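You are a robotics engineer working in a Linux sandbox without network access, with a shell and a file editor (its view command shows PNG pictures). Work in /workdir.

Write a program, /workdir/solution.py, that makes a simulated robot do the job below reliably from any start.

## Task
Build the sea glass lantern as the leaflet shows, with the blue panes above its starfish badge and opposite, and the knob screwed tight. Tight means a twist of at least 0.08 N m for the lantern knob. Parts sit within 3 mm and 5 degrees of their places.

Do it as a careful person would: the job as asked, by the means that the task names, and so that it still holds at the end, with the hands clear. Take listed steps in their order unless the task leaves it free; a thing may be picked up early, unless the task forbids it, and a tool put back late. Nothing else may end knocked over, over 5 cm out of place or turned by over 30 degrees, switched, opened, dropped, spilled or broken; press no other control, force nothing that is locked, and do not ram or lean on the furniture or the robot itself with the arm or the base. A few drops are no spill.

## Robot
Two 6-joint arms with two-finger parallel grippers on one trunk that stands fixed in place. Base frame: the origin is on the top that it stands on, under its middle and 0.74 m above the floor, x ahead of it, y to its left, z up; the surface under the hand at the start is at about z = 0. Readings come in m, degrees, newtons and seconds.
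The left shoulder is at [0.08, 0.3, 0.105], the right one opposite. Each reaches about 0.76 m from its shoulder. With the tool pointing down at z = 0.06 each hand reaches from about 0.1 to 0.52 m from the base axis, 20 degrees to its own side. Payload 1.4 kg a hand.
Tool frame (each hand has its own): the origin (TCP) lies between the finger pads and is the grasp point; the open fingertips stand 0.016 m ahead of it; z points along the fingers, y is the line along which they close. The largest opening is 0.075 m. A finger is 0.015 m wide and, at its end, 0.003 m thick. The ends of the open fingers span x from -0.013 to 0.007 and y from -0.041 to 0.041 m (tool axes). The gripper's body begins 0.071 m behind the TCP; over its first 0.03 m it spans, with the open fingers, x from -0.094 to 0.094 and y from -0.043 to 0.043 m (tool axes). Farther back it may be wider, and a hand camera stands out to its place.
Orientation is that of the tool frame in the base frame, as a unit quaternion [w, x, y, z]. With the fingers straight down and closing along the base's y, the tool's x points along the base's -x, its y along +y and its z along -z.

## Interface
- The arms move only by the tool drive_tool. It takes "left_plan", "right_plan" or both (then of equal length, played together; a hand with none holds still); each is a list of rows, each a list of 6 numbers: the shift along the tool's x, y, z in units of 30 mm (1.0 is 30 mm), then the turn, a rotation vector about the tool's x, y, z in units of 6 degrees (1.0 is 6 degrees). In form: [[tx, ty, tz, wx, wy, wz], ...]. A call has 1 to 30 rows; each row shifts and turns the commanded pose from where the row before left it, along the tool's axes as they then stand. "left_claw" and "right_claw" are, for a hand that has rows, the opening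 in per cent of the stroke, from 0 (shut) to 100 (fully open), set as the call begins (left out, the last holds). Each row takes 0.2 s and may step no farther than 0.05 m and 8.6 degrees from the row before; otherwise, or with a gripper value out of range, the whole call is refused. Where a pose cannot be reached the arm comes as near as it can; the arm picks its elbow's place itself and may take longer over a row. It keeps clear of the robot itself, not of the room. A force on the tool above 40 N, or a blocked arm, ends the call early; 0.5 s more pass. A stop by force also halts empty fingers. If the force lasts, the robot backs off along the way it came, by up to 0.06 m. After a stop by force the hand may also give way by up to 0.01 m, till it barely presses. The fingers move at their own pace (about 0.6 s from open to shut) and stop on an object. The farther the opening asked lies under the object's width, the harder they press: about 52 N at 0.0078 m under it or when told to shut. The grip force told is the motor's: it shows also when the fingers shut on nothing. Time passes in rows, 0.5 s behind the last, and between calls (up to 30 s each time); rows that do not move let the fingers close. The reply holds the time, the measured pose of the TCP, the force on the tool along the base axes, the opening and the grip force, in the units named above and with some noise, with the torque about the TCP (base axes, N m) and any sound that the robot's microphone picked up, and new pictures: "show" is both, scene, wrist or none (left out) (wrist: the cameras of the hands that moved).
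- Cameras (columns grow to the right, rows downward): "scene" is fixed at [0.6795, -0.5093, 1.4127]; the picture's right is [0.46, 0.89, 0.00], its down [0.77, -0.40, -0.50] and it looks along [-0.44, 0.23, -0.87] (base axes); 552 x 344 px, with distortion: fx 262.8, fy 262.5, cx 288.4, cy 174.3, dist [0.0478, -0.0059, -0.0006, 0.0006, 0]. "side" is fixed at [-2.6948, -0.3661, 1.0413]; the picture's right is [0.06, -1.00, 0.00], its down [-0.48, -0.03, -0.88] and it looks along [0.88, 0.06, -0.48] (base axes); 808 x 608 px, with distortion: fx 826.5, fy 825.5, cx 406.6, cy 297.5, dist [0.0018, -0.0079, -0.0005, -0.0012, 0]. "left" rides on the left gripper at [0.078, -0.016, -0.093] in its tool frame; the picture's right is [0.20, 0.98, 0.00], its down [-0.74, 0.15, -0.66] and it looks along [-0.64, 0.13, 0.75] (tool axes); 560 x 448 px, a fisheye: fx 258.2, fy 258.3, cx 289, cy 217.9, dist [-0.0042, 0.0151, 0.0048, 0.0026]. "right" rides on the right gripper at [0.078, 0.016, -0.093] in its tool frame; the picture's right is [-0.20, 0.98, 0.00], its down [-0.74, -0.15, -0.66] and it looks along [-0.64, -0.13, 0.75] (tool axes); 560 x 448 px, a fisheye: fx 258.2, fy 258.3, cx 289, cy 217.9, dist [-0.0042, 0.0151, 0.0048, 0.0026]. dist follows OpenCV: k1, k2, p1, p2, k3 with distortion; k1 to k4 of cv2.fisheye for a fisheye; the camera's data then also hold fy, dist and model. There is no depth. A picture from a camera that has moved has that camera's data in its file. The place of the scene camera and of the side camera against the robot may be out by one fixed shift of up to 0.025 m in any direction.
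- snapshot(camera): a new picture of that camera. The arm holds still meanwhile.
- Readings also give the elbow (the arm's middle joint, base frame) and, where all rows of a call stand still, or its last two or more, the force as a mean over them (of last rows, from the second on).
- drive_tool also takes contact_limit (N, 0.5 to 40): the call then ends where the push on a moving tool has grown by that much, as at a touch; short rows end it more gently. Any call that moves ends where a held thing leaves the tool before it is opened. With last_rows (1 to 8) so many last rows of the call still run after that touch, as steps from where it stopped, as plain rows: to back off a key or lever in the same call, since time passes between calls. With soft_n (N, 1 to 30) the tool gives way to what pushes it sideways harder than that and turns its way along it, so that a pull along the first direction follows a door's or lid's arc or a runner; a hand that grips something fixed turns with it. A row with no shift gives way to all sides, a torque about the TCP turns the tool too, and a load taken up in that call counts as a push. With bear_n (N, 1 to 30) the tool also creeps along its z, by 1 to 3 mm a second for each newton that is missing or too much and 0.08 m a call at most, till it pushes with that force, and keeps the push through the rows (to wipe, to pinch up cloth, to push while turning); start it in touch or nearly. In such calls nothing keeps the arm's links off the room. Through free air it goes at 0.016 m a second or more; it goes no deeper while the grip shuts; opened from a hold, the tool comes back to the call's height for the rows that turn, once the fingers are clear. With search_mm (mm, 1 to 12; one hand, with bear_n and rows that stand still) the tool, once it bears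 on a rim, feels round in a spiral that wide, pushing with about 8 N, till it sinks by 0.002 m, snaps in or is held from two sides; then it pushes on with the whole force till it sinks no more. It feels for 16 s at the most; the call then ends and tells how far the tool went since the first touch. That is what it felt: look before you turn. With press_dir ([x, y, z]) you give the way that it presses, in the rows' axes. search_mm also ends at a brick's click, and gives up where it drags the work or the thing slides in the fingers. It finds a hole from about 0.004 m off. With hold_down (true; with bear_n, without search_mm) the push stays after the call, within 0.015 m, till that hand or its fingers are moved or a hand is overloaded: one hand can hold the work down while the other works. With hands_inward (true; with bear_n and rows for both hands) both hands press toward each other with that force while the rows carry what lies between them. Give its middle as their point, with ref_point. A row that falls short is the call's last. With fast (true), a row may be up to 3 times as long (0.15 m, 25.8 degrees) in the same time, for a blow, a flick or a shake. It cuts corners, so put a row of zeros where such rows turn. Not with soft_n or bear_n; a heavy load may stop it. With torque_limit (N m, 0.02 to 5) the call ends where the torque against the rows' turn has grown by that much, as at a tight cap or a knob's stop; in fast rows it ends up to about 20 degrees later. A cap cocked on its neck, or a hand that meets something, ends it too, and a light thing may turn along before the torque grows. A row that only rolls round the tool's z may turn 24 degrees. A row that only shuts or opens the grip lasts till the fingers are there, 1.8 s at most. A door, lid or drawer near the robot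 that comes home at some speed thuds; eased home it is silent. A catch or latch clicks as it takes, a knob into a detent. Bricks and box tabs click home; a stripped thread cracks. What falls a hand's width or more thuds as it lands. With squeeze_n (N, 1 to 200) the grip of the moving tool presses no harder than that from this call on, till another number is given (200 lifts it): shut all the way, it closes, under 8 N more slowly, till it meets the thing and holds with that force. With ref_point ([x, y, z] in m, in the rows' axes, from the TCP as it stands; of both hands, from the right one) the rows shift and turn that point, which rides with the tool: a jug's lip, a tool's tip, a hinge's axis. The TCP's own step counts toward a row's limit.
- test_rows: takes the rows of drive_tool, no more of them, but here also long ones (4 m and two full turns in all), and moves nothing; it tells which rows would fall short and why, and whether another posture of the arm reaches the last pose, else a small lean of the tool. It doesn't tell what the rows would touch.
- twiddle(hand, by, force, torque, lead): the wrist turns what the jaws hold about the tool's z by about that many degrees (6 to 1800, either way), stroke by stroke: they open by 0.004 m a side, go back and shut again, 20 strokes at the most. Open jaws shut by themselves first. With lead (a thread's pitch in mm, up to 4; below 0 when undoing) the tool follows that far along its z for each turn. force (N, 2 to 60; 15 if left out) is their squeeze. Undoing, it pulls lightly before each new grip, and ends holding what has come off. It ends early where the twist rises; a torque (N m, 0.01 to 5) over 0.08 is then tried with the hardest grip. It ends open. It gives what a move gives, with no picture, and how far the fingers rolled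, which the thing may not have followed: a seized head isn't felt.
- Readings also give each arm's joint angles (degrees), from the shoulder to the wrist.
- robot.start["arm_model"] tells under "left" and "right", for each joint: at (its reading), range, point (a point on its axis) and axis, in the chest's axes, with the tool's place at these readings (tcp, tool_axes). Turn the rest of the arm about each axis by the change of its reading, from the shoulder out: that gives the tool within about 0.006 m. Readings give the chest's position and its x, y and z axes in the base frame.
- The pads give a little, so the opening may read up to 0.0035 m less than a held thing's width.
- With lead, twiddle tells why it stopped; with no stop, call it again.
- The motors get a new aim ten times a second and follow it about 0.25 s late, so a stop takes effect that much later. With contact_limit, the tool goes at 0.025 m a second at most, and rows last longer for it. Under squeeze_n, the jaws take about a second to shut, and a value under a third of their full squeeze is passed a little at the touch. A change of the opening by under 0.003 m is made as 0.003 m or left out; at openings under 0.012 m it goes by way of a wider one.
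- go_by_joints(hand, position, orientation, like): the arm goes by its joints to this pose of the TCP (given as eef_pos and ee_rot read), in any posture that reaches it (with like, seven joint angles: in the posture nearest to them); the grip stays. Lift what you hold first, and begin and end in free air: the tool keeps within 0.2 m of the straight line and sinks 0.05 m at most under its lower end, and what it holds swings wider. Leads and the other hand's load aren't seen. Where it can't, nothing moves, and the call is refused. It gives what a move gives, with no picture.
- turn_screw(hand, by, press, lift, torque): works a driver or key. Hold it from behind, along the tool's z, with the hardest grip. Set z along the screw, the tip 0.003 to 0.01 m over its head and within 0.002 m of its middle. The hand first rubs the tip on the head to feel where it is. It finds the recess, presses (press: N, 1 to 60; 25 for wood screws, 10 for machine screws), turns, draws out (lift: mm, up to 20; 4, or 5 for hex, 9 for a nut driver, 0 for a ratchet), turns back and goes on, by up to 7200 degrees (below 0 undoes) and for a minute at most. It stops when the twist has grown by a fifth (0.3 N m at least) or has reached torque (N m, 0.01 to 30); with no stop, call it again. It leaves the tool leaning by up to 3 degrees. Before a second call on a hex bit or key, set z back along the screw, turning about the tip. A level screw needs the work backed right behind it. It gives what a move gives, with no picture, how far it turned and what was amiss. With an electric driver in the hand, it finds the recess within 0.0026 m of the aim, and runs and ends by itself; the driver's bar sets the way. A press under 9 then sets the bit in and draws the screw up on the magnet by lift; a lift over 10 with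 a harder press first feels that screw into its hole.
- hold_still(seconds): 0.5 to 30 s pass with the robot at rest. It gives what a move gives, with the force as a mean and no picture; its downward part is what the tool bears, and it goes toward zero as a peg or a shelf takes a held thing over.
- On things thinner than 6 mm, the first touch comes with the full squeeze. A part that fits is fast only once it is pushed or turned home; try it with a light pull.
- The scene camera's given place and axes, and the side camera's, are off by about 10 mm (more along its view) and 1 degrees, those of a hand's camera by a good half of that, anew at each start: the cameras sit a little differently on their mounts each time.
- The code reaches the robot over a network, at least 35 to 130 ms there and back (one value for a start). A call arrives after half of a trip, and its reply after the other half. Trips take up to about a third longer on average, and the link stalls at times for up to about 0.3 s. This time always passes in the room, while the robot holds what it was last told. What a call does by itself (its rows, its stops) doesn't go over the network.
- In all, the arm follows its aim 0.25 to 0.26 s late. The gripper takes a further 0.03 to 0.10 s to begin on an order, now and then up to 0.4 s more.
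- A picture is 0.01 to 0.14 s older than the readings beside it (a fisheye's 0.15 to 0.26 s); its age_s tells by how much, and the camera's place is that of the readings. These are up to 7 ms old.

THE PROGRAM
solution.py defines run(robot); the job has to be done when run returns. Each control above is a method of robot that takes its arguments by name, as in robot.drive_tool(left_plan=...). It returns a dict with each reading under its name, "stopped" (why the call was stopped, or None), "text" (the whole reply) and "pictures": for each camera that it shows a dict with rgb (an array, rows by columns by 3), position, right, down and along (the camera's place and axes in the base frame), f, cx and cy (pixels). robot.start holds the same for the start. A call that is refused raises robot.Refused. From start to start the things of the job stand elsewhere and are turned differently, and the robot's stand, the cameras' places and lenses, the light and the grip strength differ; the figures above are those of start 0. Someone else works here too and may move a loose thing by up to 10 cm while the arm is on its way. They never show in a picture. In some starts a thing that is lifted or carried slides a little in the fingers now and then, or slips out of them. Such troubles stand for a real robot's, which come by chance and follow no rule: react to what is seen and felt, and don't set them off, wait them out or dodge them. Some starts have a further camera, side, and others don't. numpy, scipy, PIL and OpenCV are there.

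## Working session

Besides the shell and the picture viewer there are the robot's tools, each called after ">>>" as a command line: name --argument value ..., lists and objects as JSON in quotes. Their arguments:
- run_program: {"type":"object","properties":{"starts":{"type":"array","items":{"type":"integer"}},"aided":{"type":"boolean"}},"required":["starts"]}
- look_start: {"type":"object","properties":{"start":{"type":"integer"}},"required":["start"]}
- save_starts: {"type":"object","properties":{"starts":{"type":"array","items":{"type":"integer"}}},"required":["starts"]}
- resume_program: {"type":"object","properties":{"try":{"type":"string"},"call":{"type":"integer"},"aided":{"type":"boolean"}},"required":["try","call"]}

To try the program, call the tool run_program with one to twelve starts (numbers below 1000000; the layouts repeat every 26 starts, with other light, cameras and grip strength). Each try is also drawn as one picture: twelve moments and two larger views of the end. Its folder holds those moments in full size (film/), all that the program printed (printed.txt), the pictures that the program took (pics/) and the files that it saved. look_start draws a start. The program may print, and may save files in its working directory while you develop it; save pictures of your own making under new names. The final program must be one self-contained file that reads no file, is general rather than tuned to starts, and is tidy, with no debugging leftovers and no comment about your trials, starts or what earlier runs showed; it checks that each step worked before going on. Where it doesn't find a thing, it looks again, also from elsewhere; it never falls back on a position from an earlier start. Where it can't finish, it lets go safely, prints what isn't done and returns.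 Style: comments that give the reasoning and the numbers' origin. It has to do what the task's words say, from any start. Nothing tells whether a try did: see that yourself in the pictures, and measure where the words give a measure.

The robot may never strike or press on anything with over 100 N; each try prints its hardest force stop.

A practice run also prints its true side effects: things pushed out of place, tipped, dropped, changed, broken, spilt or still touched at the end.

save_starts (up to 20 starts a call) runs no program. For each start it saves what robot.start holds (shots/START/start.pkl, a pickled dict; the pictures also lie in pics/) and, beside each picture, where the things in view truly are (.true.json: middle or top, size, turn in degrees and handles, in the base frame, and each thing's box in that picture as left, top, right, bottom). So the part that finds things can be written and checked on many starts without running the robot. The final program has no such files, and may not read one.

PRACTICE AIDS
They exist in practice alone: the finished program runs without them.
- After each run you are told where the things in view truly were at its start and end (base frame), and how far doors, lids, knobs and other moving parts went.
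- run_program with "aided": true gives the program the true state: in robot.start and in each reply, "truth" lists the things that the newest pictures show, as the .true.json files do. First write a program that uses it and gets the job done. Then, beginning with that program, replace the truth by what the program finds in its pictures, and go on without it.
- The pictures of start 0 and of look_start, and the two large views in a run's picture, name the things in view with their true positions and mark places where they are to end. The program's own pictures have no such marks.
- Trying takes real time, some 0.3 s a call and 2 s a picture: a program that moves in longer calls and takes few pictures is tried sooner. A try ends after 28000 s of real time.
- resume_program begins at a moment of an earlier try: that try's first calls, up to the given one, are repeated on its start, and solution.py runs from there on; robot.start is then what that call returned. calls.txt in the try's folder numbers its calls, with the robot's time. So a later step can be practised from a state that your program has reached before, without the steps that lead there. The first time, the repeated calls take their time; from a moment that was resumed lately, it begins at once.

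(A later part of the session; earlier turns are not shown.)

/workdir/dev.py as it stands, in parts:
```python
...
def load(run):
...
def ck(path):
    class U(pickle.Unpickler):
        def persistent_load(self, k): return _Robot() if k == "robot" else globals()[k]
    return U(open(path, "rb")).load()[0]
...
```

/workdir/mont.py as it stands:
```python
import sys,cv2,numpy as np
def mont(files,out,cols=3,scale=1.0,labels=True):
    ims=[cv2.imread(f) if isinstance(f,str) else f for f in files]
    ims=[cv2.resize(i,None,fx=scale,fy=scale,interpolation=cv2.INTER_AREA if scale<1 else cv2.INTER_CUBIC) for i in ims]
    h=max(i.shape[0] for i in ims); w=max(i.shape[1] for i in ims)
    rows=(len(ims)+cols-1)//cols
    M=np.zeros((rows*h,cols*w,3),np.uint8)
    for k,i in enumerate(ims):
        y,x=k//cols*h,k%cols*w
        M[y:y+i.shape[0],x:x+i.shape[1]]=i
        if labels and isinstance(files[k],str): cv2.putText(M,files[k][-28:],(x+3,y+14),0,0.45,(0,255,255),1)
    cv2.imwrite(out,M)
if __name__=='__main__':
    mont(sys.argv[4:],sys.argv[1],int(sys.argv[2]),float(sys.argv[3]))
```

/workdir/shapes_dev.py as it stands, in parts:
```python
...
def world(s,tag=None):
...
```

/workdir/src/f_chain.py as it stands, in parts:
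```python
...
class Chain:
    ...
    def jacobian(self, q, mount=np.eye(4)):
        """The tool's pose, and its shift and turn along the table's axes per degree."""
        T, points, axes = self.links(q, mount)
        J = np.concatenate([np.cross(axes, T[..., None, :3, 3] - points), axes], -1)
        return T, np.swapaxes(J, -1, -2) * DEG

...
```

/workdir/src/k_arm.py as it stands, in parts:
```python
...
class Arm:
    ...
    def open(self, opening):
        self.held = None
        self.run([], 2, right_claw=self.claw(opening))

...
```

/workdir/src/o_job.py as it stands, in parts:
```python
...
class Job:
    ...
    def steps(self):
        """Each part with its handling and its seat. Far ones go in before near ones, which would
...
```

>>> run_program --starts '[36,27,29,30]'

```text
start 36: the program ran to its end; ended at 321 s after 304 calls; force stops 0; side effects: none; picture: runs/023_start36/film.png
truly, at the start (base frame, m): lantern post middle [0.587, -0.454, 0.069], turned -45.0 degrees; lantern post middle [0.626, -0.414, 0.069], turned -45.0 degrees; lantern post middle [0.666, -0.375, 0.069], turned -45.0 degrees; lantern post middle [0.706, -0.335, 0.069], turned -45.0 degrees; blue mosaic pane middle [0.253, 0.117, 0.055], turned -45.0 degrees; green mosaic pane middle [0.134, -0.001, 0.055], turned -45.0 degrees; green mosaic pane middle [0.214, 0.078, 0.055], turned -45.0 degrees; blue mosaic pane middle [0.174, 0.038, 0.055], turned -45.0 degrees; brass candle holder middle [0.209, -0.063, 0.019], turned -45.0 degrees; battery candle middle [0.26, -0.115, 0.037], turned -45.0 degrees; lantern top frame middle [0.303, -0.006, 0.013], turned 132.0 degrees; lantern roof middle [0.576, -0.265, 0.039], turned -45.0 degrees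; lantern knob middle [0.407, -0.398, 0.016], turned -76.0 degrees; lantern base middle [0.398, -0.175, 0.019], turned -45.0 degrees; lantern post board middle [0.578, -0.327, 0.012], turned -45.0 degrees; lantern pane board middle [0.246, 0.006, 0.011], turned -45.0 degrees
truly, at the end (base frame, m): lantern post middle [0.587, -0.454, 0.069], turned -45.0 degrees; lantern post middle [0.626, -0.414, 0.069], turned -45.0 degrees; lantern post middle [0.666, -0.375, 0.069], turned -45.0 degrees; lantern post middle [0.706, -0.335, 0.069], turned -45.0 degrees; blue mosaic pane middle [0.253, 0.117, 0.055], turned -45.0 degrees; green mosaic pane middle [0.134, -0.001, 0.055], turned -45.0 degrees; green mosaic pane middle [0.214, 0.078, 0.055], turned -45.0 degrees; blue mosaic pane middle [0.174, 0.038, 0.055], turned -45.0 degrees; brass candle holder middle [0.209, -0.063, 0.019], turned -45.0 degrees; battery candle middle [0.26, -0.115, 0.037], turned -45.0 degrees; lantern top frame middle [0.303, -0.006, 0.013], turned 132.0 degrees; lantern roof middle [0.576, -0.265, 0.039], turned -45.0 degrees; lantern knob middle [0.407, -0.398, 0.016], turned -76.0 degrees; lantern base middle [0.398, -0.175, 0.019], turned -45.0 degrees; lantern pane board middle [0.246, 0.006, 0.011], turned -45.0 degrees; lantern leaflet middle [0.568, 0.042, 0.133], turned -48.0 degrees

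start 27: the program ran to its end; ended at 327 s after 304 calls; force stops 0; side effects: none; picture: runs/023_start27/film.png
truly, at the start (base frame, m): lantern post middle [0.587, -0.454, 0.069], turned -45.0 degrees; lantern post middle [0.626, -0.414, 0.069], turned -45.0 degrees; lantern post middle [0.666, -0.375, 0.069], turned -45.0 degrees; lantern post middle [0.706, -0.335, 0.069], turned -45.0 degrees; blue mosaic pane middle [0.255, 0.122, 0.055], turned -44.0 degrees; green mosaic pane middle [0.138, 0.001, 0.055], turned -44.0 degrees; green mosaic pane middle [0.216, 0.081, 0.055], turned -44.0 degrees; blue mosaic pane middle [0.177, 0.041, 0.055], turned -44.0 degrees; brass candle holder middle [0.213, -0.059, 0.019], turned -44.0 degrees; battery candle middle [0.265, -0.11, 0.037], turned -44.0 degrees; lantern top frame middle [0.322, 0.002, 0.013], turned -44.0 degrees; lantern roof middle [0.576, -0.265, 0.039], turned -45.0 degrees; lantern knob middle [0.5, -0.325, 0.024], turned -1.0 degrees; lantern base middle [0.398, -0.175, 0.019], turned -45.0 degrees; lantern post board middle [0.578, -0.327, 0.012], turned -45.0 degrees; lantern pane board middle [0.249, 0.01, 0.011], turned -44.0 degrees
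truly, at the end (base frame, m): lantern post middle [0.587, -0.454, 0.069], turned -45.0 degrees; lantern post middle [0.626, -0.414, 0.069], turned -45.0 degrees; lantern post middle [0.666, -0.375, 0.069], turned -45.0 degrees; lantern post middle [0.706, -0.335, 0.069], turned -45.0 degrees; blue mosaic pane middle [0.255, 0.122, 0.055], turned -44.0 degrees; green mosaic pane middle [0.138, 0.001, 0.055], turned -44.0 degrees; green mosaic pane middle [0.216, 0.081, 0.055], turned -44.0 degrees; blue mosaic pane middle [0.177, 0.041, 0.055], turned -44.0 degrees; brass candle holder middle [0.213, -0.059, 0.019], turned -44.0 degrees; battery candle middle [0.265, -0.11, 0.037], turned -44.0 degrees; lantern top frame middle [0.322, 0.002, 0.013], turned -44.0 degrees; lantern roof middle [0.576, -0.265, 0.039], turned -45.0 degrees; lantern knob middle [0.5, -0.325, 0.024], turned -1.0 degrees; lantern base middle [0.398, -0.175, 0.019], turned -45.0 degrees; lantern pane board middle [0.249, 0.01, 0.011], turned -44.0 degrees; lantern leaflet middle [0.555, 0.06, 0.133], turned -45.0 degrees

start 29: the program ran to its end; ended at 327 s after 304 calls; force stops 0; side effects: none; picture: runs/023_start29/film.png
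truly, at the start (base frame, m): lantern post middle [0.587, -0.454, 0.069], turned -45.0 degrees; lantern post middle [0.626, -0.414, 0.069], turned -45.0 degrees; lantern post middle [0.666, -0.375, 0.069], turned -45.0 degrees; lantern post middle [0.706, -0.335, 0.069], turned -45.0 degrees; blue mosaic pane middle [0.253, 0.117, 0.055], turned -45.0 degrees; green mosaic pane middle [0.134, -0.001, 0.055], turned -45.0 degrees; green mosaic pane middle [0.214, 0.078, 0.055], turned -45.0 degrees; blue mosaic pane middle [0.174, 0.038, 0.055], turned -45.0 degrees; brass candle holder middle [0.209, -0.063, 0.019], turned -45.0 degrees; battery candle middle [0.207, -0.188, 0.019], turned 141.0 degrees; lantern top frame middle [0.319, -0.004, 0.013], turned -45.0 degrees; lantern roof middle [0.538, -0.315, 0.039], turned 133.0 degrees; lantern knob middle [0.399, -0.407, 0.016], turned -62.0 degrees; lantern base middle [0.398, -0.175, 0.019], turned -45.0 degrees; lantern post board middle [0.578, -0.327, 0.012], turned -45.0 degrees; lantern pane board middle [0.246, 0.006, 0.011], turned -45.0 degrees
truly, at the end (base frame, m): lantern post middle [0.587, -0.454, 0.069], turned -45.0 degrees; lantern post middle [0.626, -0.414, 0.069], turned -45.0 degrees; lantern post middle [0.666, -0.375, 0.069], turned -45.0 degrees; lantern post middle [0.706, -0.335, 0.069], turned -45.0 degrees; blue mosaic pane middle [0.253, 0.117, 0.055], turned -45.0 degrees; green mosaic pane middle [0.134, -0.001, 0.055], turned -45.0 degrees; green mosaic pane middle [0.214, 0.078, 0.055], turned -45.0 degrees; blue mosaic pane middle [0.174, 0.038, 0.055], turned -45.0 degrees; brass candle holder middle [0.209, -0.063, 0.019], turned -45.0 degrees; battery candle middle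 [0.207, -0.188, 0.019], turned 141.0 degrees; lantern top frame middle [0.319, -0.004, 0.013], turned -45.0 degrees; lantern roof middle [0.538, -0.315, 0.039], turned 133.0 degrees; lantern knob middle [0.399, -0.407, 0.016], turned -62.0 degrees; lantern base middle [0.398, -0.175, 0.019], turned -45.0 degrees; lantern pane board middle [0.246, 0.006, 0.011], turned -45.0 degrees; lantern post board middle [0.578, -0.327, 0.012], turned -45.0 degrees

start 30: the program ran to its end; ended at 345 s after 304 calls; force stops 0; side effects: none; picture: runs/023_start30/film.png
truly, at the start (base frame, m): lantern post middle [0.587, -0.525, 0.069], turned -45.0 degrees; lantern post middle [0.626, -0.485, 0.069], turned -45.0 degrees; lantern post middle [0.666, -0.445, 0.069], turned -45.0 degrees; lantern post middle [0.706, -0.406, 0.069], turned -45.0 degrees; blue mosaic pane middle [0.253, 0.047, 0.055], turned -45.0 degrees; green mosaic pane middle [0.134, -0.072, 0.055], turned -45.0 degrees; green mosaic pane middle [0.214, 0.007, 0.055], turned -45.0 degrees; blue mosaic pane middle [0.174, -0.033, 0.055], turned -45.0 degrees; brass candle holder middle [0.082, -0.084, 0.017], turned -134.0 degrees; battery candle middle [0.247, -0.208, 0.037], turned 53.0 degrees; lantern top frame middle [0.319, -0.074, 0.013], turned -45.0 degrees; lantern roof middle [0.576, -0.336, 0.039], turned -45.0 degrees; lantern knob middle [0.455, -0.383, 0.024], turned -170.0 degrees; lantern pane board middle [0.246, -0.065, 0.011], turned -45.0 degrees; lantern leaflet middle [0.567, -0.03, 0.133], turned -46.0 degrees; lantern base middle [0.398, -0.245, 0.019], turned -45.0 degrees
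truly, at the end (base frame, m): lantern post middle [0.587, -0.525, 0.069], turned -45.0 degrees; lantern post middle [0.626, -0.485, 0.069], turned -45.0 degrees; lantern post middle [0.666, -0.445, 0.069], turned -45.0 degrees; lantern post middle [0.706, -0.406, 0.069], turned -45.0 degrees; blue mosaic pane middle [0.253, 0.047, 0.055], turned -45.0 degrees; green mosaic pane middle [0.134, -0.072, 0.055], turned -45.0 degrees; green mosaic pane middle [0.214, 0.007, 0.055], turned -45.0 degrees; blue mosaic pane middle [0.174, -0.033, 0.055], turned -45.0 degrees; brass candle holder middle [0.082, -0.084, 0.017], turned -134.0 degrees; battery candle middle [0.247, -0.208, 0.037], turned 53.0 degrees; lantern top frame middle [0.319, -0.074, 0.013], turned -45.0 degrees; lantern roof middle [0.576, -0.336, 0.039], turned -45.0 degrees; lantern knob middle [0.455, -0.383, 0.024], turned -170.0 degrees; lantern base middle [0.398, -0.245, 0.019], turned -45.0 degrees; lantern pane board middle [0.246, -0.065, 0.011], turned -45.0 degrees; lantern leaflet middle [0.567, -0.03, 0.133], turned -46.0 degrees
```

```bash
cd /workdir; cat > t19.py <<'E'
from dev import *
np.set_printoptions(precision=2,suppress=True,linewidth=200,formatter={'float':lambda v:'%5.2f'%v})
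job=ck('runs/021_start27/ck_1.pkl');ch=job.world.chain
for s in (36,27,29,30):
    out=pickle.load(open(f'runs/023_start{s}/steps.pkl','rb'))
    for p in range(3):
        for mode in ("rows","joints","joints+wait"):
            R=[o for o in out if o[0]==p and o[1]==mode]
            aim,before,goal,first,q=(np.array([r[k] for r in R]) for k in range(2,7))
            e=q-goal;J=ch.jacobian(goal[0])[1][:3]
            # friction regression: e = -lag*sign(goal-before)+droop
            sg=np.sign(goal-before);co=[np.linalg.lstsq(np.c_[-sg[:,j],np.ones(len(e))],e[:,j],rcond=None)[0] for j in range(3)]
            res=np.array([e[:,j]+co[j][0]*sg[:,j]-co[j][1] for j in range(3)]).T
            print(s,p,mode.ljust(11),'sd',e.std(0)[:4],'mean',e.mean(0)[:3],'lag',np.array([c[0] for c in co]),'res',res.std(0),'cart sd',((e-e.mean(0))@J.T).std(0)*1e3,'res',(res@J[:,:3].T).std(0)*1e3,'dt %.1f'%((R[-1][7]-R[0][7])/23),'settle %.2f'%np.abs(q-first).max())
E
python t19.py
```

```text
36 0 rows        sd [ 0.09  0.24  0.53  0.31] mean [-0.00 -0.11  0.18] lag [ 0.03  0.15  0.09] res [ 0.08  0.19  0.52] cart sd [ 0.99  0.86  2.54] res [ 1.03  0.79  2.38] dt 1.4 settle 0.00
36 0 joints      sd [ 0.06  0.27  0.74  0.18] mean [-0.02  0.07  0.04] lag [ 0.03  0.13 -0.15] res [ 0.06  0.24  0.72] cart sd [ 1.10  0.62  2.84] res [ 1.38  0.56  3.12] dt 0.8 settle 0.00
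36 0 joints+wait sd [ 0.07  0.23  0.50  0.19] mean [-0.02 -0.10  0.35] lag [ 0.03  0.15 -0.06] res [ 0.06  0.18  0.49] cart sd [ 0.86  0.63  2.44] res [ 0.90  0.59  2.53] dt 2.0 settle 1.40
36 1 rows        sd [ 0.10  0.19  0.19  0.06] mean [ 0.02  0.04 -0.01] lag [ 0.05  0.13  0.08] res [ 0.08  0.14  0.17] cart sd [ 0.84  0.65  0.82] res [ 0.72  0.54  0.54] dt 1.4 settle 0.00
36 1 joints      sd [ 0.08  0.16  0.19  0.13] mean [-0.01  0.01  0.08] lag [ 0.04  0.13  0.03] res [ 0.07  0.10  0.19] cart sd [ 0.66  0.49  1.04] res [ 0.59  0.47  0.86] dt 0.8 settle 0.00
36 1 joints+wait sd [ 0.06  0.24  0.28  0.21] mean [ 0.00  0.10 -0.08] lag [ 0.01  0.17  0.06] res [ 0.06  0.18  0.27] cart sd [ 0.91  0.37  0.96] res [ 0.96  0.36  0.85] dt 2.0 settle 0.44
36 2 rows        sd [ 0.12  0.16  0.18  0.04] mean [-0.12 -0.01  0.03] lag [ 0.02  0.12  0.03] res [ 0.12  0.11  0.18] cart sd [ 0.67  0.69  1.03] res [ 0.46  0.71  1.20] dt 1.4 settle 0.00
36 2 joints      sd [ 0.13  0.18  0.15  0.04] mean [-0.02 -0.04  0.09] lag [ 0.06  0.13  0.04] res [ 0.11  0.12  0.15] cart sd [ 0.67  0.71  1.00] res [ 0.50  0.66  0.91] dt 0.8 settle 0.00
36 2 joints+wait sd [ 0.12  0.12  0.15  0.04] mean [-0.00 -0.01  0.03] lag [ 0.05  0.07 -0.01] res [ 0.11  0.09  0.15] cart sd [ 0.45  0.63  0.84] res [ 0.39  0.67  0.92] dt 2.0 settle 0.32
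27 0 rows        sd [ 0.06  0.22  0.53  0.17] mean [-0.02  0.00  0.01] lag [ 0.03  0.11 -0.06] res [ 0.05  0.19  0.53] cart sd [ 0.90  0.54  2.20] res [ 1.08  0.51  1.94] dt 1.4 settle 0.00
27 0 joints      sd [ 0.06  0.23  0.55  0.13] mean [-0.02  0.07 -0.07] lag [ 0.03  0.15 -0.17] res [ 0.05  0.18  0.52] cart sd [ 0.88  0.54  2.67] res [ 0.98  0.46  2.49] dt 0.8 settle 0.00
27 0 joints+wait sd [ 0.07  0.18  0.55  0.10] mean [-0.02  0.09 -0.06] lag [ 0.05  0.04 -0.16] res [ 0.05  0.18  0.53] cart sd [ 0.78  0.58  2.63] res [ 0.97  0.45  2.41] dt 2.0 settle 0.58
27 1 rows        sd [ 0.10  0.21  0.27  0.12] mean [-0.02  0.07 -0.08] lag [ 0.06  0.13  0.02] res [ 0.08  0.16  0.27] cart sd [ 0.73  0.62  0.82] res [ 0.88  0.49  0.87] dt 1.4 settle 0.00
27 1 joints      sd [ 0.07  0.18  0.21  0.04] mean [ 0.00  0.08 -0.05] lag [ 0.03  0.10 -0.01] res [ 0.06  0.15  0.21] cart sd [ 0.74  0.40  1.06] res [ 0.73  0.39  0.76] dt 0.8 settle 0.00
27 1 joints+wait sd [ 0.07  0.15  0.15  0.15] mean [-0.02 -0.00  0.07] lag [ 0.02  0.09 -0.01] res [ 0.07  0.12  0.15] cart sd [ 0.60  0.46  0.83] res [ 0.52  0.46  0.60] dt 2.0 settle 0.42
27 2 rows        sd [ 0.12  0.15  0.16  0.14] mean [-0.02  0.04  0.02] lag [-0.03  0.07  0.02] res [ 0.11  0.13  0.16] cart sd [ 0.66  0.65  0.83] res [ 0.52  0.66  0.99] dt 1.4 settle 0.00
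27 2 joints      sd [ 0.13  0.14  0.16  0.02] mean [-0.00  0.07 -0.04] lag [ 0.06  0.12  0.05] res [ 0.12  0.08  0.15] cart sd [ 0.53  0.68  1.22] res [ 0.36  0.69  0.99] dt 0.8 settle 0.00
27 2 joints+wait sd [ 0.11  0.11  0.13  0.04] mean [ 0.08 -0.01  0.05] lag [-0.03  0.06  0.03] res [ 0.11  0.09  0.12] cart sd [ 0.39  0.55  0.86] res [ 0.35  0.64  0.77] dt 2.0 settle 0.29
29 0 rows        sd [ 0.05  0.27  0.54  0.23] mean [ 0.03 -0.13  0.31] lag [ 0.03  0.20  0.09] res [ 0.04  0.21  0.53] cart sd [ 0.95  0.48  2.32] res [ 1.09  0.40  2.18] dt 1.4 settle 0.00
29 0 joints      sd [ 0.07  0.23  0.59  0.13] mean [-0.00  0.07  0.03] lag [ 0.04  0.11 -0.20] res [ 0.06  0.20  0.55] cart sd [ 0.91  0.68  2.55] res [ 1.03  0.58  2.70] dt 0.8 settle 0.00
29 0 joints+wait sd [ 0.05  0.25  0.52  0.15] mean [ 0.01 -0.04  0.20] lag [ 0.03  0.12  0.11] res [ 0.04  0.22  0.51] cart sd [ 0.88  0.48  2.09] res [ 1.08  0.42  2.09] dt 2.0 settle 0.93
29 1 rows        sd [ 0.08  0.20  0.29  0.08] mean [ 0.01  0.13 -0.13] lag [ 0.01  0.10  0.12] res [ 0.08  0.18  0.27] cart sd [ 0.89  0.49  1.09] res [ 0.90  0.49  1.08] dt 1.4 settle 0.00
29 1 joints      sd [ 0.09  0.22  0.25  0.11] mean [ 0.01 -0.04  0.07] lag [ 0.07  0.14  0.00] res [ 0.06  0.17  0.25] cart sd [ 0.95  0.60  0.98] res [ 0.86  0.42  0.95] dt 0.8 settle 0.00
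29 1 joints+wait sd [ 0.09  0.23  0.24  0.14] mean [-0.02 -0.08  0.14] lag [ 0.01  0.14 -0.10] res [ 0.08  0.19  0.22] cart sd [ 0.94  0.54  0.81] res [ 0.84  0.55  0.88] dt 2.0 settle 0.17
29 2 rows        sd [ 0.13  0.14  0.17  0.03] mean [-0.03  0.04 -0.05] lag [ 0.01  0.08  0.00] res [ 0.13  0.11  0.17] cart sd [ 0.56  0.54  0.96] res [ 0.49  0.73  0.86] dt 1.4 settle 0.00
29 2 joints      sd [ 0.10  0.16  0.17  0.02] mean [ 0.01  0.05  0.03] lag [ 0.02  0.11  0.07] res [ 0.10  0.11  0.15] cart sd [ 0.59  0.52  1.29] res [ 0.47  0.58  0.88] dt 0.8 settle 0.00
29 2 joints+wait sd [ 0.08  0.11  0.16  0.03] mean [-0.01 -0.02  0.05] lag [ 0.03  0.07  0.01] res [ 0.08  0.09  0.16] cart sd [ 0.45  0.39  0.76] res [ 0.39  0.44  0.83] dt 2.0 settle 0.28
30 0 rows        sd [ 0.05  0.21  0.46  0.13] mean [ 0.00  0.15 -0.19] lag [ 0.02  0.10  0.06] res [ 0.05  0.18  0.46] cart sd [ 1.04  0.52  2.76] res [ 0.93  0.47  2.09] dt 1.5 settle 0.00
30 0 joints      sd [ 0.05  0.20  0.44  0.08] mean [ 0.00  0.10 -0.12] lag [ 0.02  0.13 -0.02] res [ 0.04  0.17  0.43] cart sd [ 0.92  0.45  2.46] res [ 0.82  0.42  2.41] dt 0.9 settle 0.00
30 0 joints+wait sd [ 0.07  0.23  0.48  0.21] mean [ 0.00  0.03 -0.01] lag [ 0.04  0.10 -0.01] res [ 0.05  0.21  0.48] cart sd [ 1.13  0.61  2.56] res [ 0.99  0.50  2.28] dt 2.1 settle 1.19
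30 1 rows        sd [ 0.05  0.14  0.18  0.09] mean [-0.02  0.12 -0.05] lag [ 0.03  0.06  0.00] res [ 0.04  0.12  0.18] cart sd [ 0.65  0.35  0.76] res [ 0.67  0.28  0.60] dt 1.5 settle 0.00
30 1 joints      sd [ 0.09  0.21  0.24  0.06] mean [-0.02  0.07 -0.04] lag [ 0.07  0.15  0.07] res [ 0.06  0.15  0.23] cart sd [ 0.86  0.56  0.84] res [ 0.80  0.39  0.80] dt 0.9 settle 0.00
30 1 joints+wait sd [ 0.05  0.20  0.22  0.10] mean [-0.01  0.07 -0.01] lag [ 0.03  0.14  0.02] res [ 0.04  0.14  0.22] cart sd [ 0.74  0.32  0.81] res [ 0.75  0.28  0.70] dt 2.1 settle 0.37
30 2 rows        sd [ 0.13  0.12  0.11  0.04] mean [-0.04  0.07 -0.02] lag [ 0.05  0.10  0.06] res [ 0.12  0.07  0.09] cart sd [ 0.47  0.70  0.76] res [ 0.32  0.72  0.53] dt 1.4 settle 0.00
30 2 joints      sd [ 0.07  0.18  0.17  0.02] mean [ 0.04  0.04 -0.05] lag [ 0.03  0.14  0.06] res [ 0.07  0.11  0.16] cart sd [ 0.68  0.41  1.18] res [ 0.46  0.38  0.97] dt 0.9 settle 0.00
30 2 joints+wait sd [ 0.08  0.12  0.18  0.04] mean [-0.02  0.06 -0.02] lag [ 0.04  0.06  0.11] res [ 0.07  0.10  0.15] cart sd [ 0.50  0.45  1.06] res [ 0.45  0.43  0.79] dt 2.1 settle 0.24
```

```bash
cd /workdir && wc -l src/*.py
```

```text
    92 src/a_geom.py
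   171 src/b_shape.py
    89 src/c_view.py
   187 src/d_parts.py
    90 src/e_belief.py
   130 src/f_chain.py
   108 src/g_fit.py
   173 src/h_search.py
   234 src/i_world.py
   182 src/j_plan.py
   169 src/k_arm.py
   158 src/l_kit.py
   116 src/m_grip.py
   180 src/n_move.py
   270 src/o_job.py
    79 src/z_debug.py
  2428 total
```

```bash
cd /workdir && cat src/j_plan.py src/k_arm.py
```

```text
# ----------------------------------------------------------------------------------------------
# Planning. The arm does not keep clear of the room by itself.
# ----------------------------------------------------------------------------------------------

def thin(points, cell):
    return points[np.unique(np.floor(points / cell), axis=0, return_index=True)[1]]


@lru_cache(None)
def hand_probe(opening):
    """Balls (x, y, z, radius) in the tool's axes that cover the hand; coarser far from the tips."""
    shape = hand_shape(opening)
    points = np.vstack([shape.corners, shape.points, shape.skin[0]])
    zones = ((-20, 20, 5, 0), (-62.5, -20, 11, 2), (-200, -62.5, 20, 7))
    balls = []
    for low, high, cell, radius in zones:
        own = thin(points[(points[:, 2] >= low * MM) & (points[:, 2] < high * MM)], cell * MM)
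        balls.append(np.c_[own, np.full(len(own), radius * MM)])
    camera = [(86, 18, -102, 30), (55, 10, -100, 22), (25, 5, -92, 20)]
    return np.vstack(balls + [np.array(camera) * MM])


class Planner:
    def __init__(self, world, start):
        self.world, self.chain, self.tool = world, world.chain, world.tool
        # Room is left for corrections, and the elbow stays off its stretch (at 14 degrees).
        self.limits = self.chain.limits + (2.5, -2.5)
        self.limits[2, 0] = 24
        self.limits[4] = 15, 165
        # The mast between the arms has a round foot, and leans back.
        mast = Shape()
        mast.drum((53, 0), (53, 50), (35, 110))
        mast.solid([(x - 0.27 * (z - 100), y, z) for x in (-25, 25) for y in (-25, 25) for z in (100, 700)])
        other = Shape()
        other.block((-115, 115), (-65, 65), (-260, 25))
        self.fixed = [(mast.finish(), shift(-0.015)), (other.finish(), reading_pose(start, "left"))]
        random = np.random.default_rng(0)
        self.resorts = self.solve(np.array([
            self.stance(*random.uniform((-60, 0.18, 0.17, 10, -30), (90, 0.42, 0.33, 60, 30)))
            for _ in range(300)]))
        self.resorts = self.resorts[0][self.resorts[1]]

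    def stance(self, azimuth, reach, height, tilt, roll):
        """A tool pose about the arm's first axis, with the fingers leaning outward by tilt."""
        return shift(*self.chain.points[0, :2]) @ spin(azimuth) @ shift(reach, 0, height) \
            @ spin(180 - tilt, EY) @ spin(roll)

    def solve(self, targets, guess=None, leeway=0.0):
        """The joint readings that put the true tool at each pose, and which poses it reaches."""
        if guess is None:
            guess = np.tile([0.0, 25, 80, 50, 90, 0], (len(targets), 1))
            away = apply(targets, (-0.044, 0, -0.17)) - self.chain.points[0]
            guess[:, 0] = np.arctan2(away[:, 1], away[:, 0]) / DEG
        q, reached = self.chain.solve(targets, guess, self.tool.mount, self.limits + (-8, 8))
        q = q - self.tool.bend(q - self.tool.bend(q))
        return q, reached & (self.spare(q) > -leeway)

    def lever(self, q, spot):
        """Where a spot of the tool is, and how it moves for each degree of the three large joints."""
        T, J = self.chain.jacobian(q + self.tool.bend(q), self.tool.mount)
        return apply(T, spot), J[:3, :3] + np.cross(J[3:, :3].T, T[:3, :3] @ spot).T

    def raised(self, q, spot, height):
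        """The joint angles that lift a spot of the tool with the wrist left as it is, by a height
        or as far as the elbow allows."""
        goal = self.lever(q, spot)[0]
        for _ in range(8):
            goal = goal + height / 8 * EZ
            point, J = self.lever(q, spot)
            higher = q + np.r_[np.linalg.solve(J, goal - point), 0, 0, 0]
            if higher[2] < self.limits[2, 0] - 4:
                break
            q = higher
        return q

    def spare(self, q):
        """How far the joints are from their limits, in degrees."""
        return np.minimum(q - self.limits[:, 0], self.limits[:, 1] - q).min(-1)

    def obstacles(self, ignore=()):
        return self.fixed + [(thing.shape, thing.pose()) for thing in self.world.things
                             if thing.parent is not self.world.hand and thing not in ignore]

    def clearance(self, q, opening, obstacles, load=None):
        """For each row of q, how far the arm stays from the table and the obstacles, up to
        30 mm. The load is a shape with its pose in the hand."""
        T, joints, _ = self.chain.links(q + self.tool.bend(q), self.tool.mount)
        balls = hand_probe(round(opening / MM))
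        if load is not None:
            points = apply(load[1], load[0].cloud)
            balls = np.vstack([balls, np.c_[points, np.zeros(len(points))]])
        # The wrist's two motors and the forearm.
        links = [joints[:, 4]] + [joints[:, 3] + s * (joints[:, 2] - joints[:, 3])
                                  for s in np.linspace(0, 1, 6)]
        points = np.concatenate([apply(T, balls[:, :3]), np.stack(links, 1)], 1).astype(np.float32)
        radii = np.r_[balls[:, 3], [0.05] * len(links)].astype(np.float32)
        lows = points[..., 2] - radii
        room = np.minimum(lows.min(1), 30 * MM)
        for shape, place in obstacles:
            corners = apply(place, shape.corners)
            rows, columns = np.nonzero(lows < corners[:, 2].max() + 30 * MM)
            own = apply(inv(place).astype(np.float32), points[rows, columns])
            box = np.maximum(shape.low - own, own - shape.high).max(1) - radii[columns]
            near = box < room[rows]
            if near.any():
                gap = np.maximum(shape.distance(own[near]) - radii[columns[near]], box[near])
                np.minimum.at(room, rows[near], gap)
        return room

    def vantages(self, thing, opening):
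        """Two postures from which the camera has a thing's place in sight, from different sides.
        That place lies ahead of the hand, where the fingers hide nothing."""
        middle = apply(thing.pose(), thing.shape.middle)
        back = 70 * MM + thing.shape.radius
        poses = np.array([shift(*middle) @ spin(azimuth) @ spin(180 - tilt, EY) @ shift(-0.02, 0, -far)
                          for azimuth in range(0, 360, 20) for tilt in (0, 15, 30, 45, 60)
                          for far in (back, back + 0.05)])
        q, reached = self.solve(poses)
        q = q[reached]
        q = q[self.clearance(q, opening, self.obstacles()) > 20 * MM]
        eyes = (self.tool.pose_at(q) @ self.world.camera.local)[:, :3, 3]
        points = apply(thing.pose(), thing.shape.cloud[::len(thing.shape.cloud) // 40 + 1])
        others = [(shape, inv(T)) for shape, T in self.obstacles([thing, *self.world.riders(thing)])]
        hidden = [np.any([shape.hides(apply(T, eye), apply(T, points), -2 * MM) for shape, T in others], 0)
                  for eye in eyes]
        rays = middle - eyes
        worth = (1.05 - np.mean(hidden, -1)) / np.linalg.norm(rays, axis=1) * (1 - unit(rays)[:, 2])
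        if not len(q):
            return []
        first = worth.argmax()
        apart = np.linalg.norm(unit(rays) - unit(rays[first]), axis=1)
        return [q[first], q[(worth * np.minimum(apart, 0.6)).argmax()]]

    def line(self, a, b, degrees=2.0):
        return np.linspace(a, b, int(np.abs(b - a).max() / degrees) + 2)

    def path(self, start, goal, opening, load=None, margin=15 * MM):
        """Joint angles to go through, along straight lines in joint space; None if none is free.
        Near its ends a way needs only as much room as the ends have themselves."""
        obstacles = self.obstacles()
        ends = np.array([start, goal])
        tips = self.tool.pose_at(ends)[:, :3, 3]
        at_ends = self.clearance(ends, opening, obstacles, load)

        def free(a, b):
            way = self.line(a, b)
            far = np.linalg.norm(self.tool.pose_at(way)[:, None, :3, 3] - tips, axis=2)
            need = np.minimum((at_ends - 0.5 * MM + 0.1 * far).min(1), margin)
            return all((self.clearance(way[part], opening, obstacles, load) >= need[part]).all()
                       for part in (slice(2, None, 4), slice(None)) if len(way[part]))

        if free(start, goal):
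            return [goal]
        # Otherwise by way of poses above the ends, or of the resorts high over the table.
        above = np.array([shift(z=up) @ T @ spin(lean, EY) @ shift(z=-back)
                          for T in self.tool.pose_at(ends) for up in (0.02, 0.05, 0.09, 0.14)
                          for lean in (0, -15, -30) for back in (0, 0.04)])
        above, reached = self.solve(above)
        nodes = np.vstack([above[reached], self.resorts])
        nodes = nodes[self.clearance(nodes, opening, obstacles, load) > 0.6 * margin]
        nodes = np.vstack([ends, nodes])
        weights = np.array([1, 1, 1, 0.7, 0.6, 0.4])
        lengths = np.linalg.norm((nodes[:, None] - nodes) * weights, axis=2) + 8
        lengths[0, 1] = lengths[1, 0] = 0
        passed = set()
        for _ in range(250):
            before = dijkstra(lengths, indices=0, return_predecessors=True)[1]
            if before[1] < 0:
                break
            route = [1]
            while route[0]:
                route.insert(0, before[route[0]])
            for a, b in zip(route, route[1:]):
                if (a, b) not in passed and not free(nodes[a], nodes[b]):
                    lengths[a, b] = lengths[b, a] = 0
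                    break
                passed.add((a, b))
            else:
                return list(nodes[route[1:]])
        return None


# ----------------------------------------------------------------------------------------------
# Driving the right arm.
# ----------------------------------------------------------------------------------------------

class Trouble(Exception):
    """A step did not go as it should."""


class Arm:
    """The joints are springs with dry friction. Rows go on from the pose last commanded, so that
    pose is kept track of, and each joint's command is led by what friction and weight take off."""
    STIFFNESS = np.array([300, 380, 380, 16, 20, 11]) * DEG        # N m per degree (measured)

    def __init__(self, robot, world, planner):
        self.robot, self.world, self.planner = robot, world, planner
        self.chain, self.tool = world.chain, world.tool
        self.aim = self.tool.q.copy()       # the joint angles of the commanded pose
        self.lead = np.zeros(6)             # the part of them that is meant for friction
        self.lag = np.array([0.03, 0.12, 0.09, 0.6, 0.6, 0.6])     # degrees that friction takes
        self.droop = np.zeros(6)            # and that weight adds; both are learnt on the way
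        self.reply = robot.start
        self.held, self.grasp = None, 0.0   # the thing in the fingers, and their opening on it

    @property
    def opening(self):
        return self.reply["right_grip_width"]

    @property
    def load(self):
        return self.held and (self.held.shape, self.held.local)

    def take(self, reply):
        self.reply = reply
        self.world.note(reply)

    def send(self, rows, **options):
        try:
            self.take(self.robot.drive_tool(right_plan=np.round(rows, 5).tolist(), **options))
        except self.robot.Refused as refusal:
            self.relax()
            raise Trouble(f"a move was refused ({refusal})") from None
        debug_call(self, rows, options)
        stopped = self.reply["stopped"]
        if stopped:
            self.relax()
            self.take(self.robot.hold_still(seconds=1))     # fingers that lost their load shut
            debug_call(self, [], {"hold": 1})
        if self.held and self.opening < self.grasp / 2:
            thing, self.held = self.held, None
            self.world.lose(thing)
            raise Trouble(f"the {thing.name} slipped out of the fingers")
        if stopped:
            raise Trouble(stopped)

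    def anchor(self):
        """Rows are relative, so the pose commanded drifts off the one kept track of, by some 2 mm
        in 50 calls. An absolute order sets it anew."""
        T, like = self.chain.links(self.aim)[0], np.array(self.reply["right_joint angles"])
        like[self.chain.used] = self.aim
        x, y, z, w = Rotation.from_matrix(T[:3, :3]).as_quat()
        with suppress(self.robot.Refused):
            self.take(self.robot.go_by_joints(hand="right", position=T[:3, 3].tolist(),
                                              orientation=[w, x, y, z], like=like.tolist()))
            debug_call(self, [], {"sync": 1})

    def relax(self):
        """Commands the pose at which the arm stands, so that it presses on nothing."""
        self.aim, self.lead = self.tool.q.copy(), np.zeros(6)
        self.anchor()

    def run(self, aims, rest=0, **options):
        """Commands these joint angles, one for each row, and then stands for some rows."""
        poses = self.chain.links(np.vstack([self.aim, *aims]))[0]
        rows = [to_twist(inv(a) @ b) / np.repeat([30 * MM, 6 * DEG], 3)
                for a, b in zip(poses, poses[1:])] + [np.zeros(6)] * rest
        for first in range(0, len(rows), 30):
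            if len(aims):
                self.aim = aims[min(first + 30, len(aims)) - 1]
            last = first + 30 >= len(rows)
            self.send(rows[first:first + 30],
                      **{k: v for k, v in options.items() if last or k != "show"})

    def follow(self, route, pace=35 * MM, rest=1, touching=False, wait=0, **options):
        """Goes along straight lines in joint space, by this much for each row."""
        aims, at, real = [self.aim] * wait, self.aim - self.lead + self.droop, self.tool.q
        for goal in route:
            way = self.chain.links(np.linspace(at, goal, 9))[0]
            steps = np.array([to_twist(inv(a) @ b) for a, b in zip(way, way[1:])])
            count = 8 * max(np.linalg.norm(steps[:, :3], axis=1).max() / pace,
                            np.linalg.norm(steps[:, 3:], axis=1).max() / min(7 * DEG, pace / 0.2))
            count = max(int(np.ceil(count)), int(np.abs(goal - at).max() / 10) + 1)
            move = goal - real
            self.lead = np.where(np.abs(move) > 0.1, self.lag * np.sign(move),
                                 self.lead.clip(-0.6 * self.lag, 0.6 * self.lag))
            aims += list(np.linspace(at, goal, count + 1)[1:] + self.lead - self.droop)
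            at = real = goal
        self.run(aims, rest, **options)
        if not touching:
            miss = (np.abs(move) > 0.5) * (self.tool.q - at).clip(-0.3, 0.3)
            debug_trail(self, move, pace)
            self.droop += 0.25 * miss
            self.lag[3:] = (self.lag - 0.08 * miss * np.sign(move))[3:].clip(0.2, 1)

    def straight(self, goals, step=10 * MM):
        """The joint angles along straight lines through poses of the tool."""
        start, poses = self.tool.pose(), []
        for goal in np.reshape(goals, (-1, 4, 4)):
            twist = to_twist(inv(start) @ goal)
            count = int(max(np.linalg.norm(twist[:3]) / step, np.linalg.norm(twist[3:]) / (4 * DEG)))
            poses += [blend(start, goal, (k + 1) / (count + 1)) for k in range(count + 1)]
            start = goal
        route, reached = self.planner.solve(np.array(poses), self.tool.q, 2.0)
        if not reached.all():
            raise Trouble("the arm cannot go straight there")
        return route

    def slide(self, goals, pace=12 * MM, **options):
        self.follow(self.straight(goals, pace), 1.2 * pace, **options)

    def nudge(self, point, step, rest=3, **options):
        """Shifts a point that rides on the tool with the three large joints alone, which follow
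        to 0.5 mm, while friction holds the wrist."""
        q = self.tool.q
        move = np.linalg.solve(self.planner.lever(q, apply(inv(self.tool.pose()), point))[1], step)
        lead = np.r_[np.where(np.abs(move) > 0.05, self.lag[:3] * np.sign(move), self.lead[:3]), 0, 0, 0]
        goal = np.r_[self.aim[:3] + move + (lead - self.lead)[:3], (q - self.droop)[3:]]
        self.lead = lead
        count = int(np.linalg.norm(step) / (2 * MM)) + 1
        self.run(np.linspace(self.aim, goal, count + 1)[1:], rest, **options)

    def strain(self, q, force):
        """By how many degrees the joints give way when the tool pushes with a force."""
        J = self.chain.jacobian(q + self.tool.bend(q), self.tool.mount)[1]
        return J[:3].T @ force / DEG / self.STIFFNESS

    def travel(self, goal, opening=None, **options):
        """Goes to joint angles by a free way; empty fingers take the opening on the way."""
        self.anchor()
        wide = max(self.opening, opening or 0)
        for margin in (20 * MM, 10 * MM):
            route = self.planner.path(self.tool.q, goal, wide, self.load, margin)
            if route is not None:
                break
        else:
            raise Trouble("no free way")
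        if opening is not None:
            options["right_claw"] = self.claw(opening)
        self.follow(route, **options)

    def claw(self, opening):
        return float(np.clip(100 * opening / STROKE, 0, 100))

    def open(self, opening):
        self.held = None
        self.run([], 2, right_claw=self.claw(opening))

    def shut(self, squeeze):
        self.run([], 6, right_claw=0, squeeze_n=squeeze)

    def look(self, *doubted):
        """Learns from the picture of the last call, or from a new one."""
        if "right" not in (self.reply.get("pictures") or {}):
            self.run([], 2, show="wrist")
        shot = self.world.shot(self.reply)
        self.world.observe(shot, doubted)
        debug_look(self, shot)
        return shot
```

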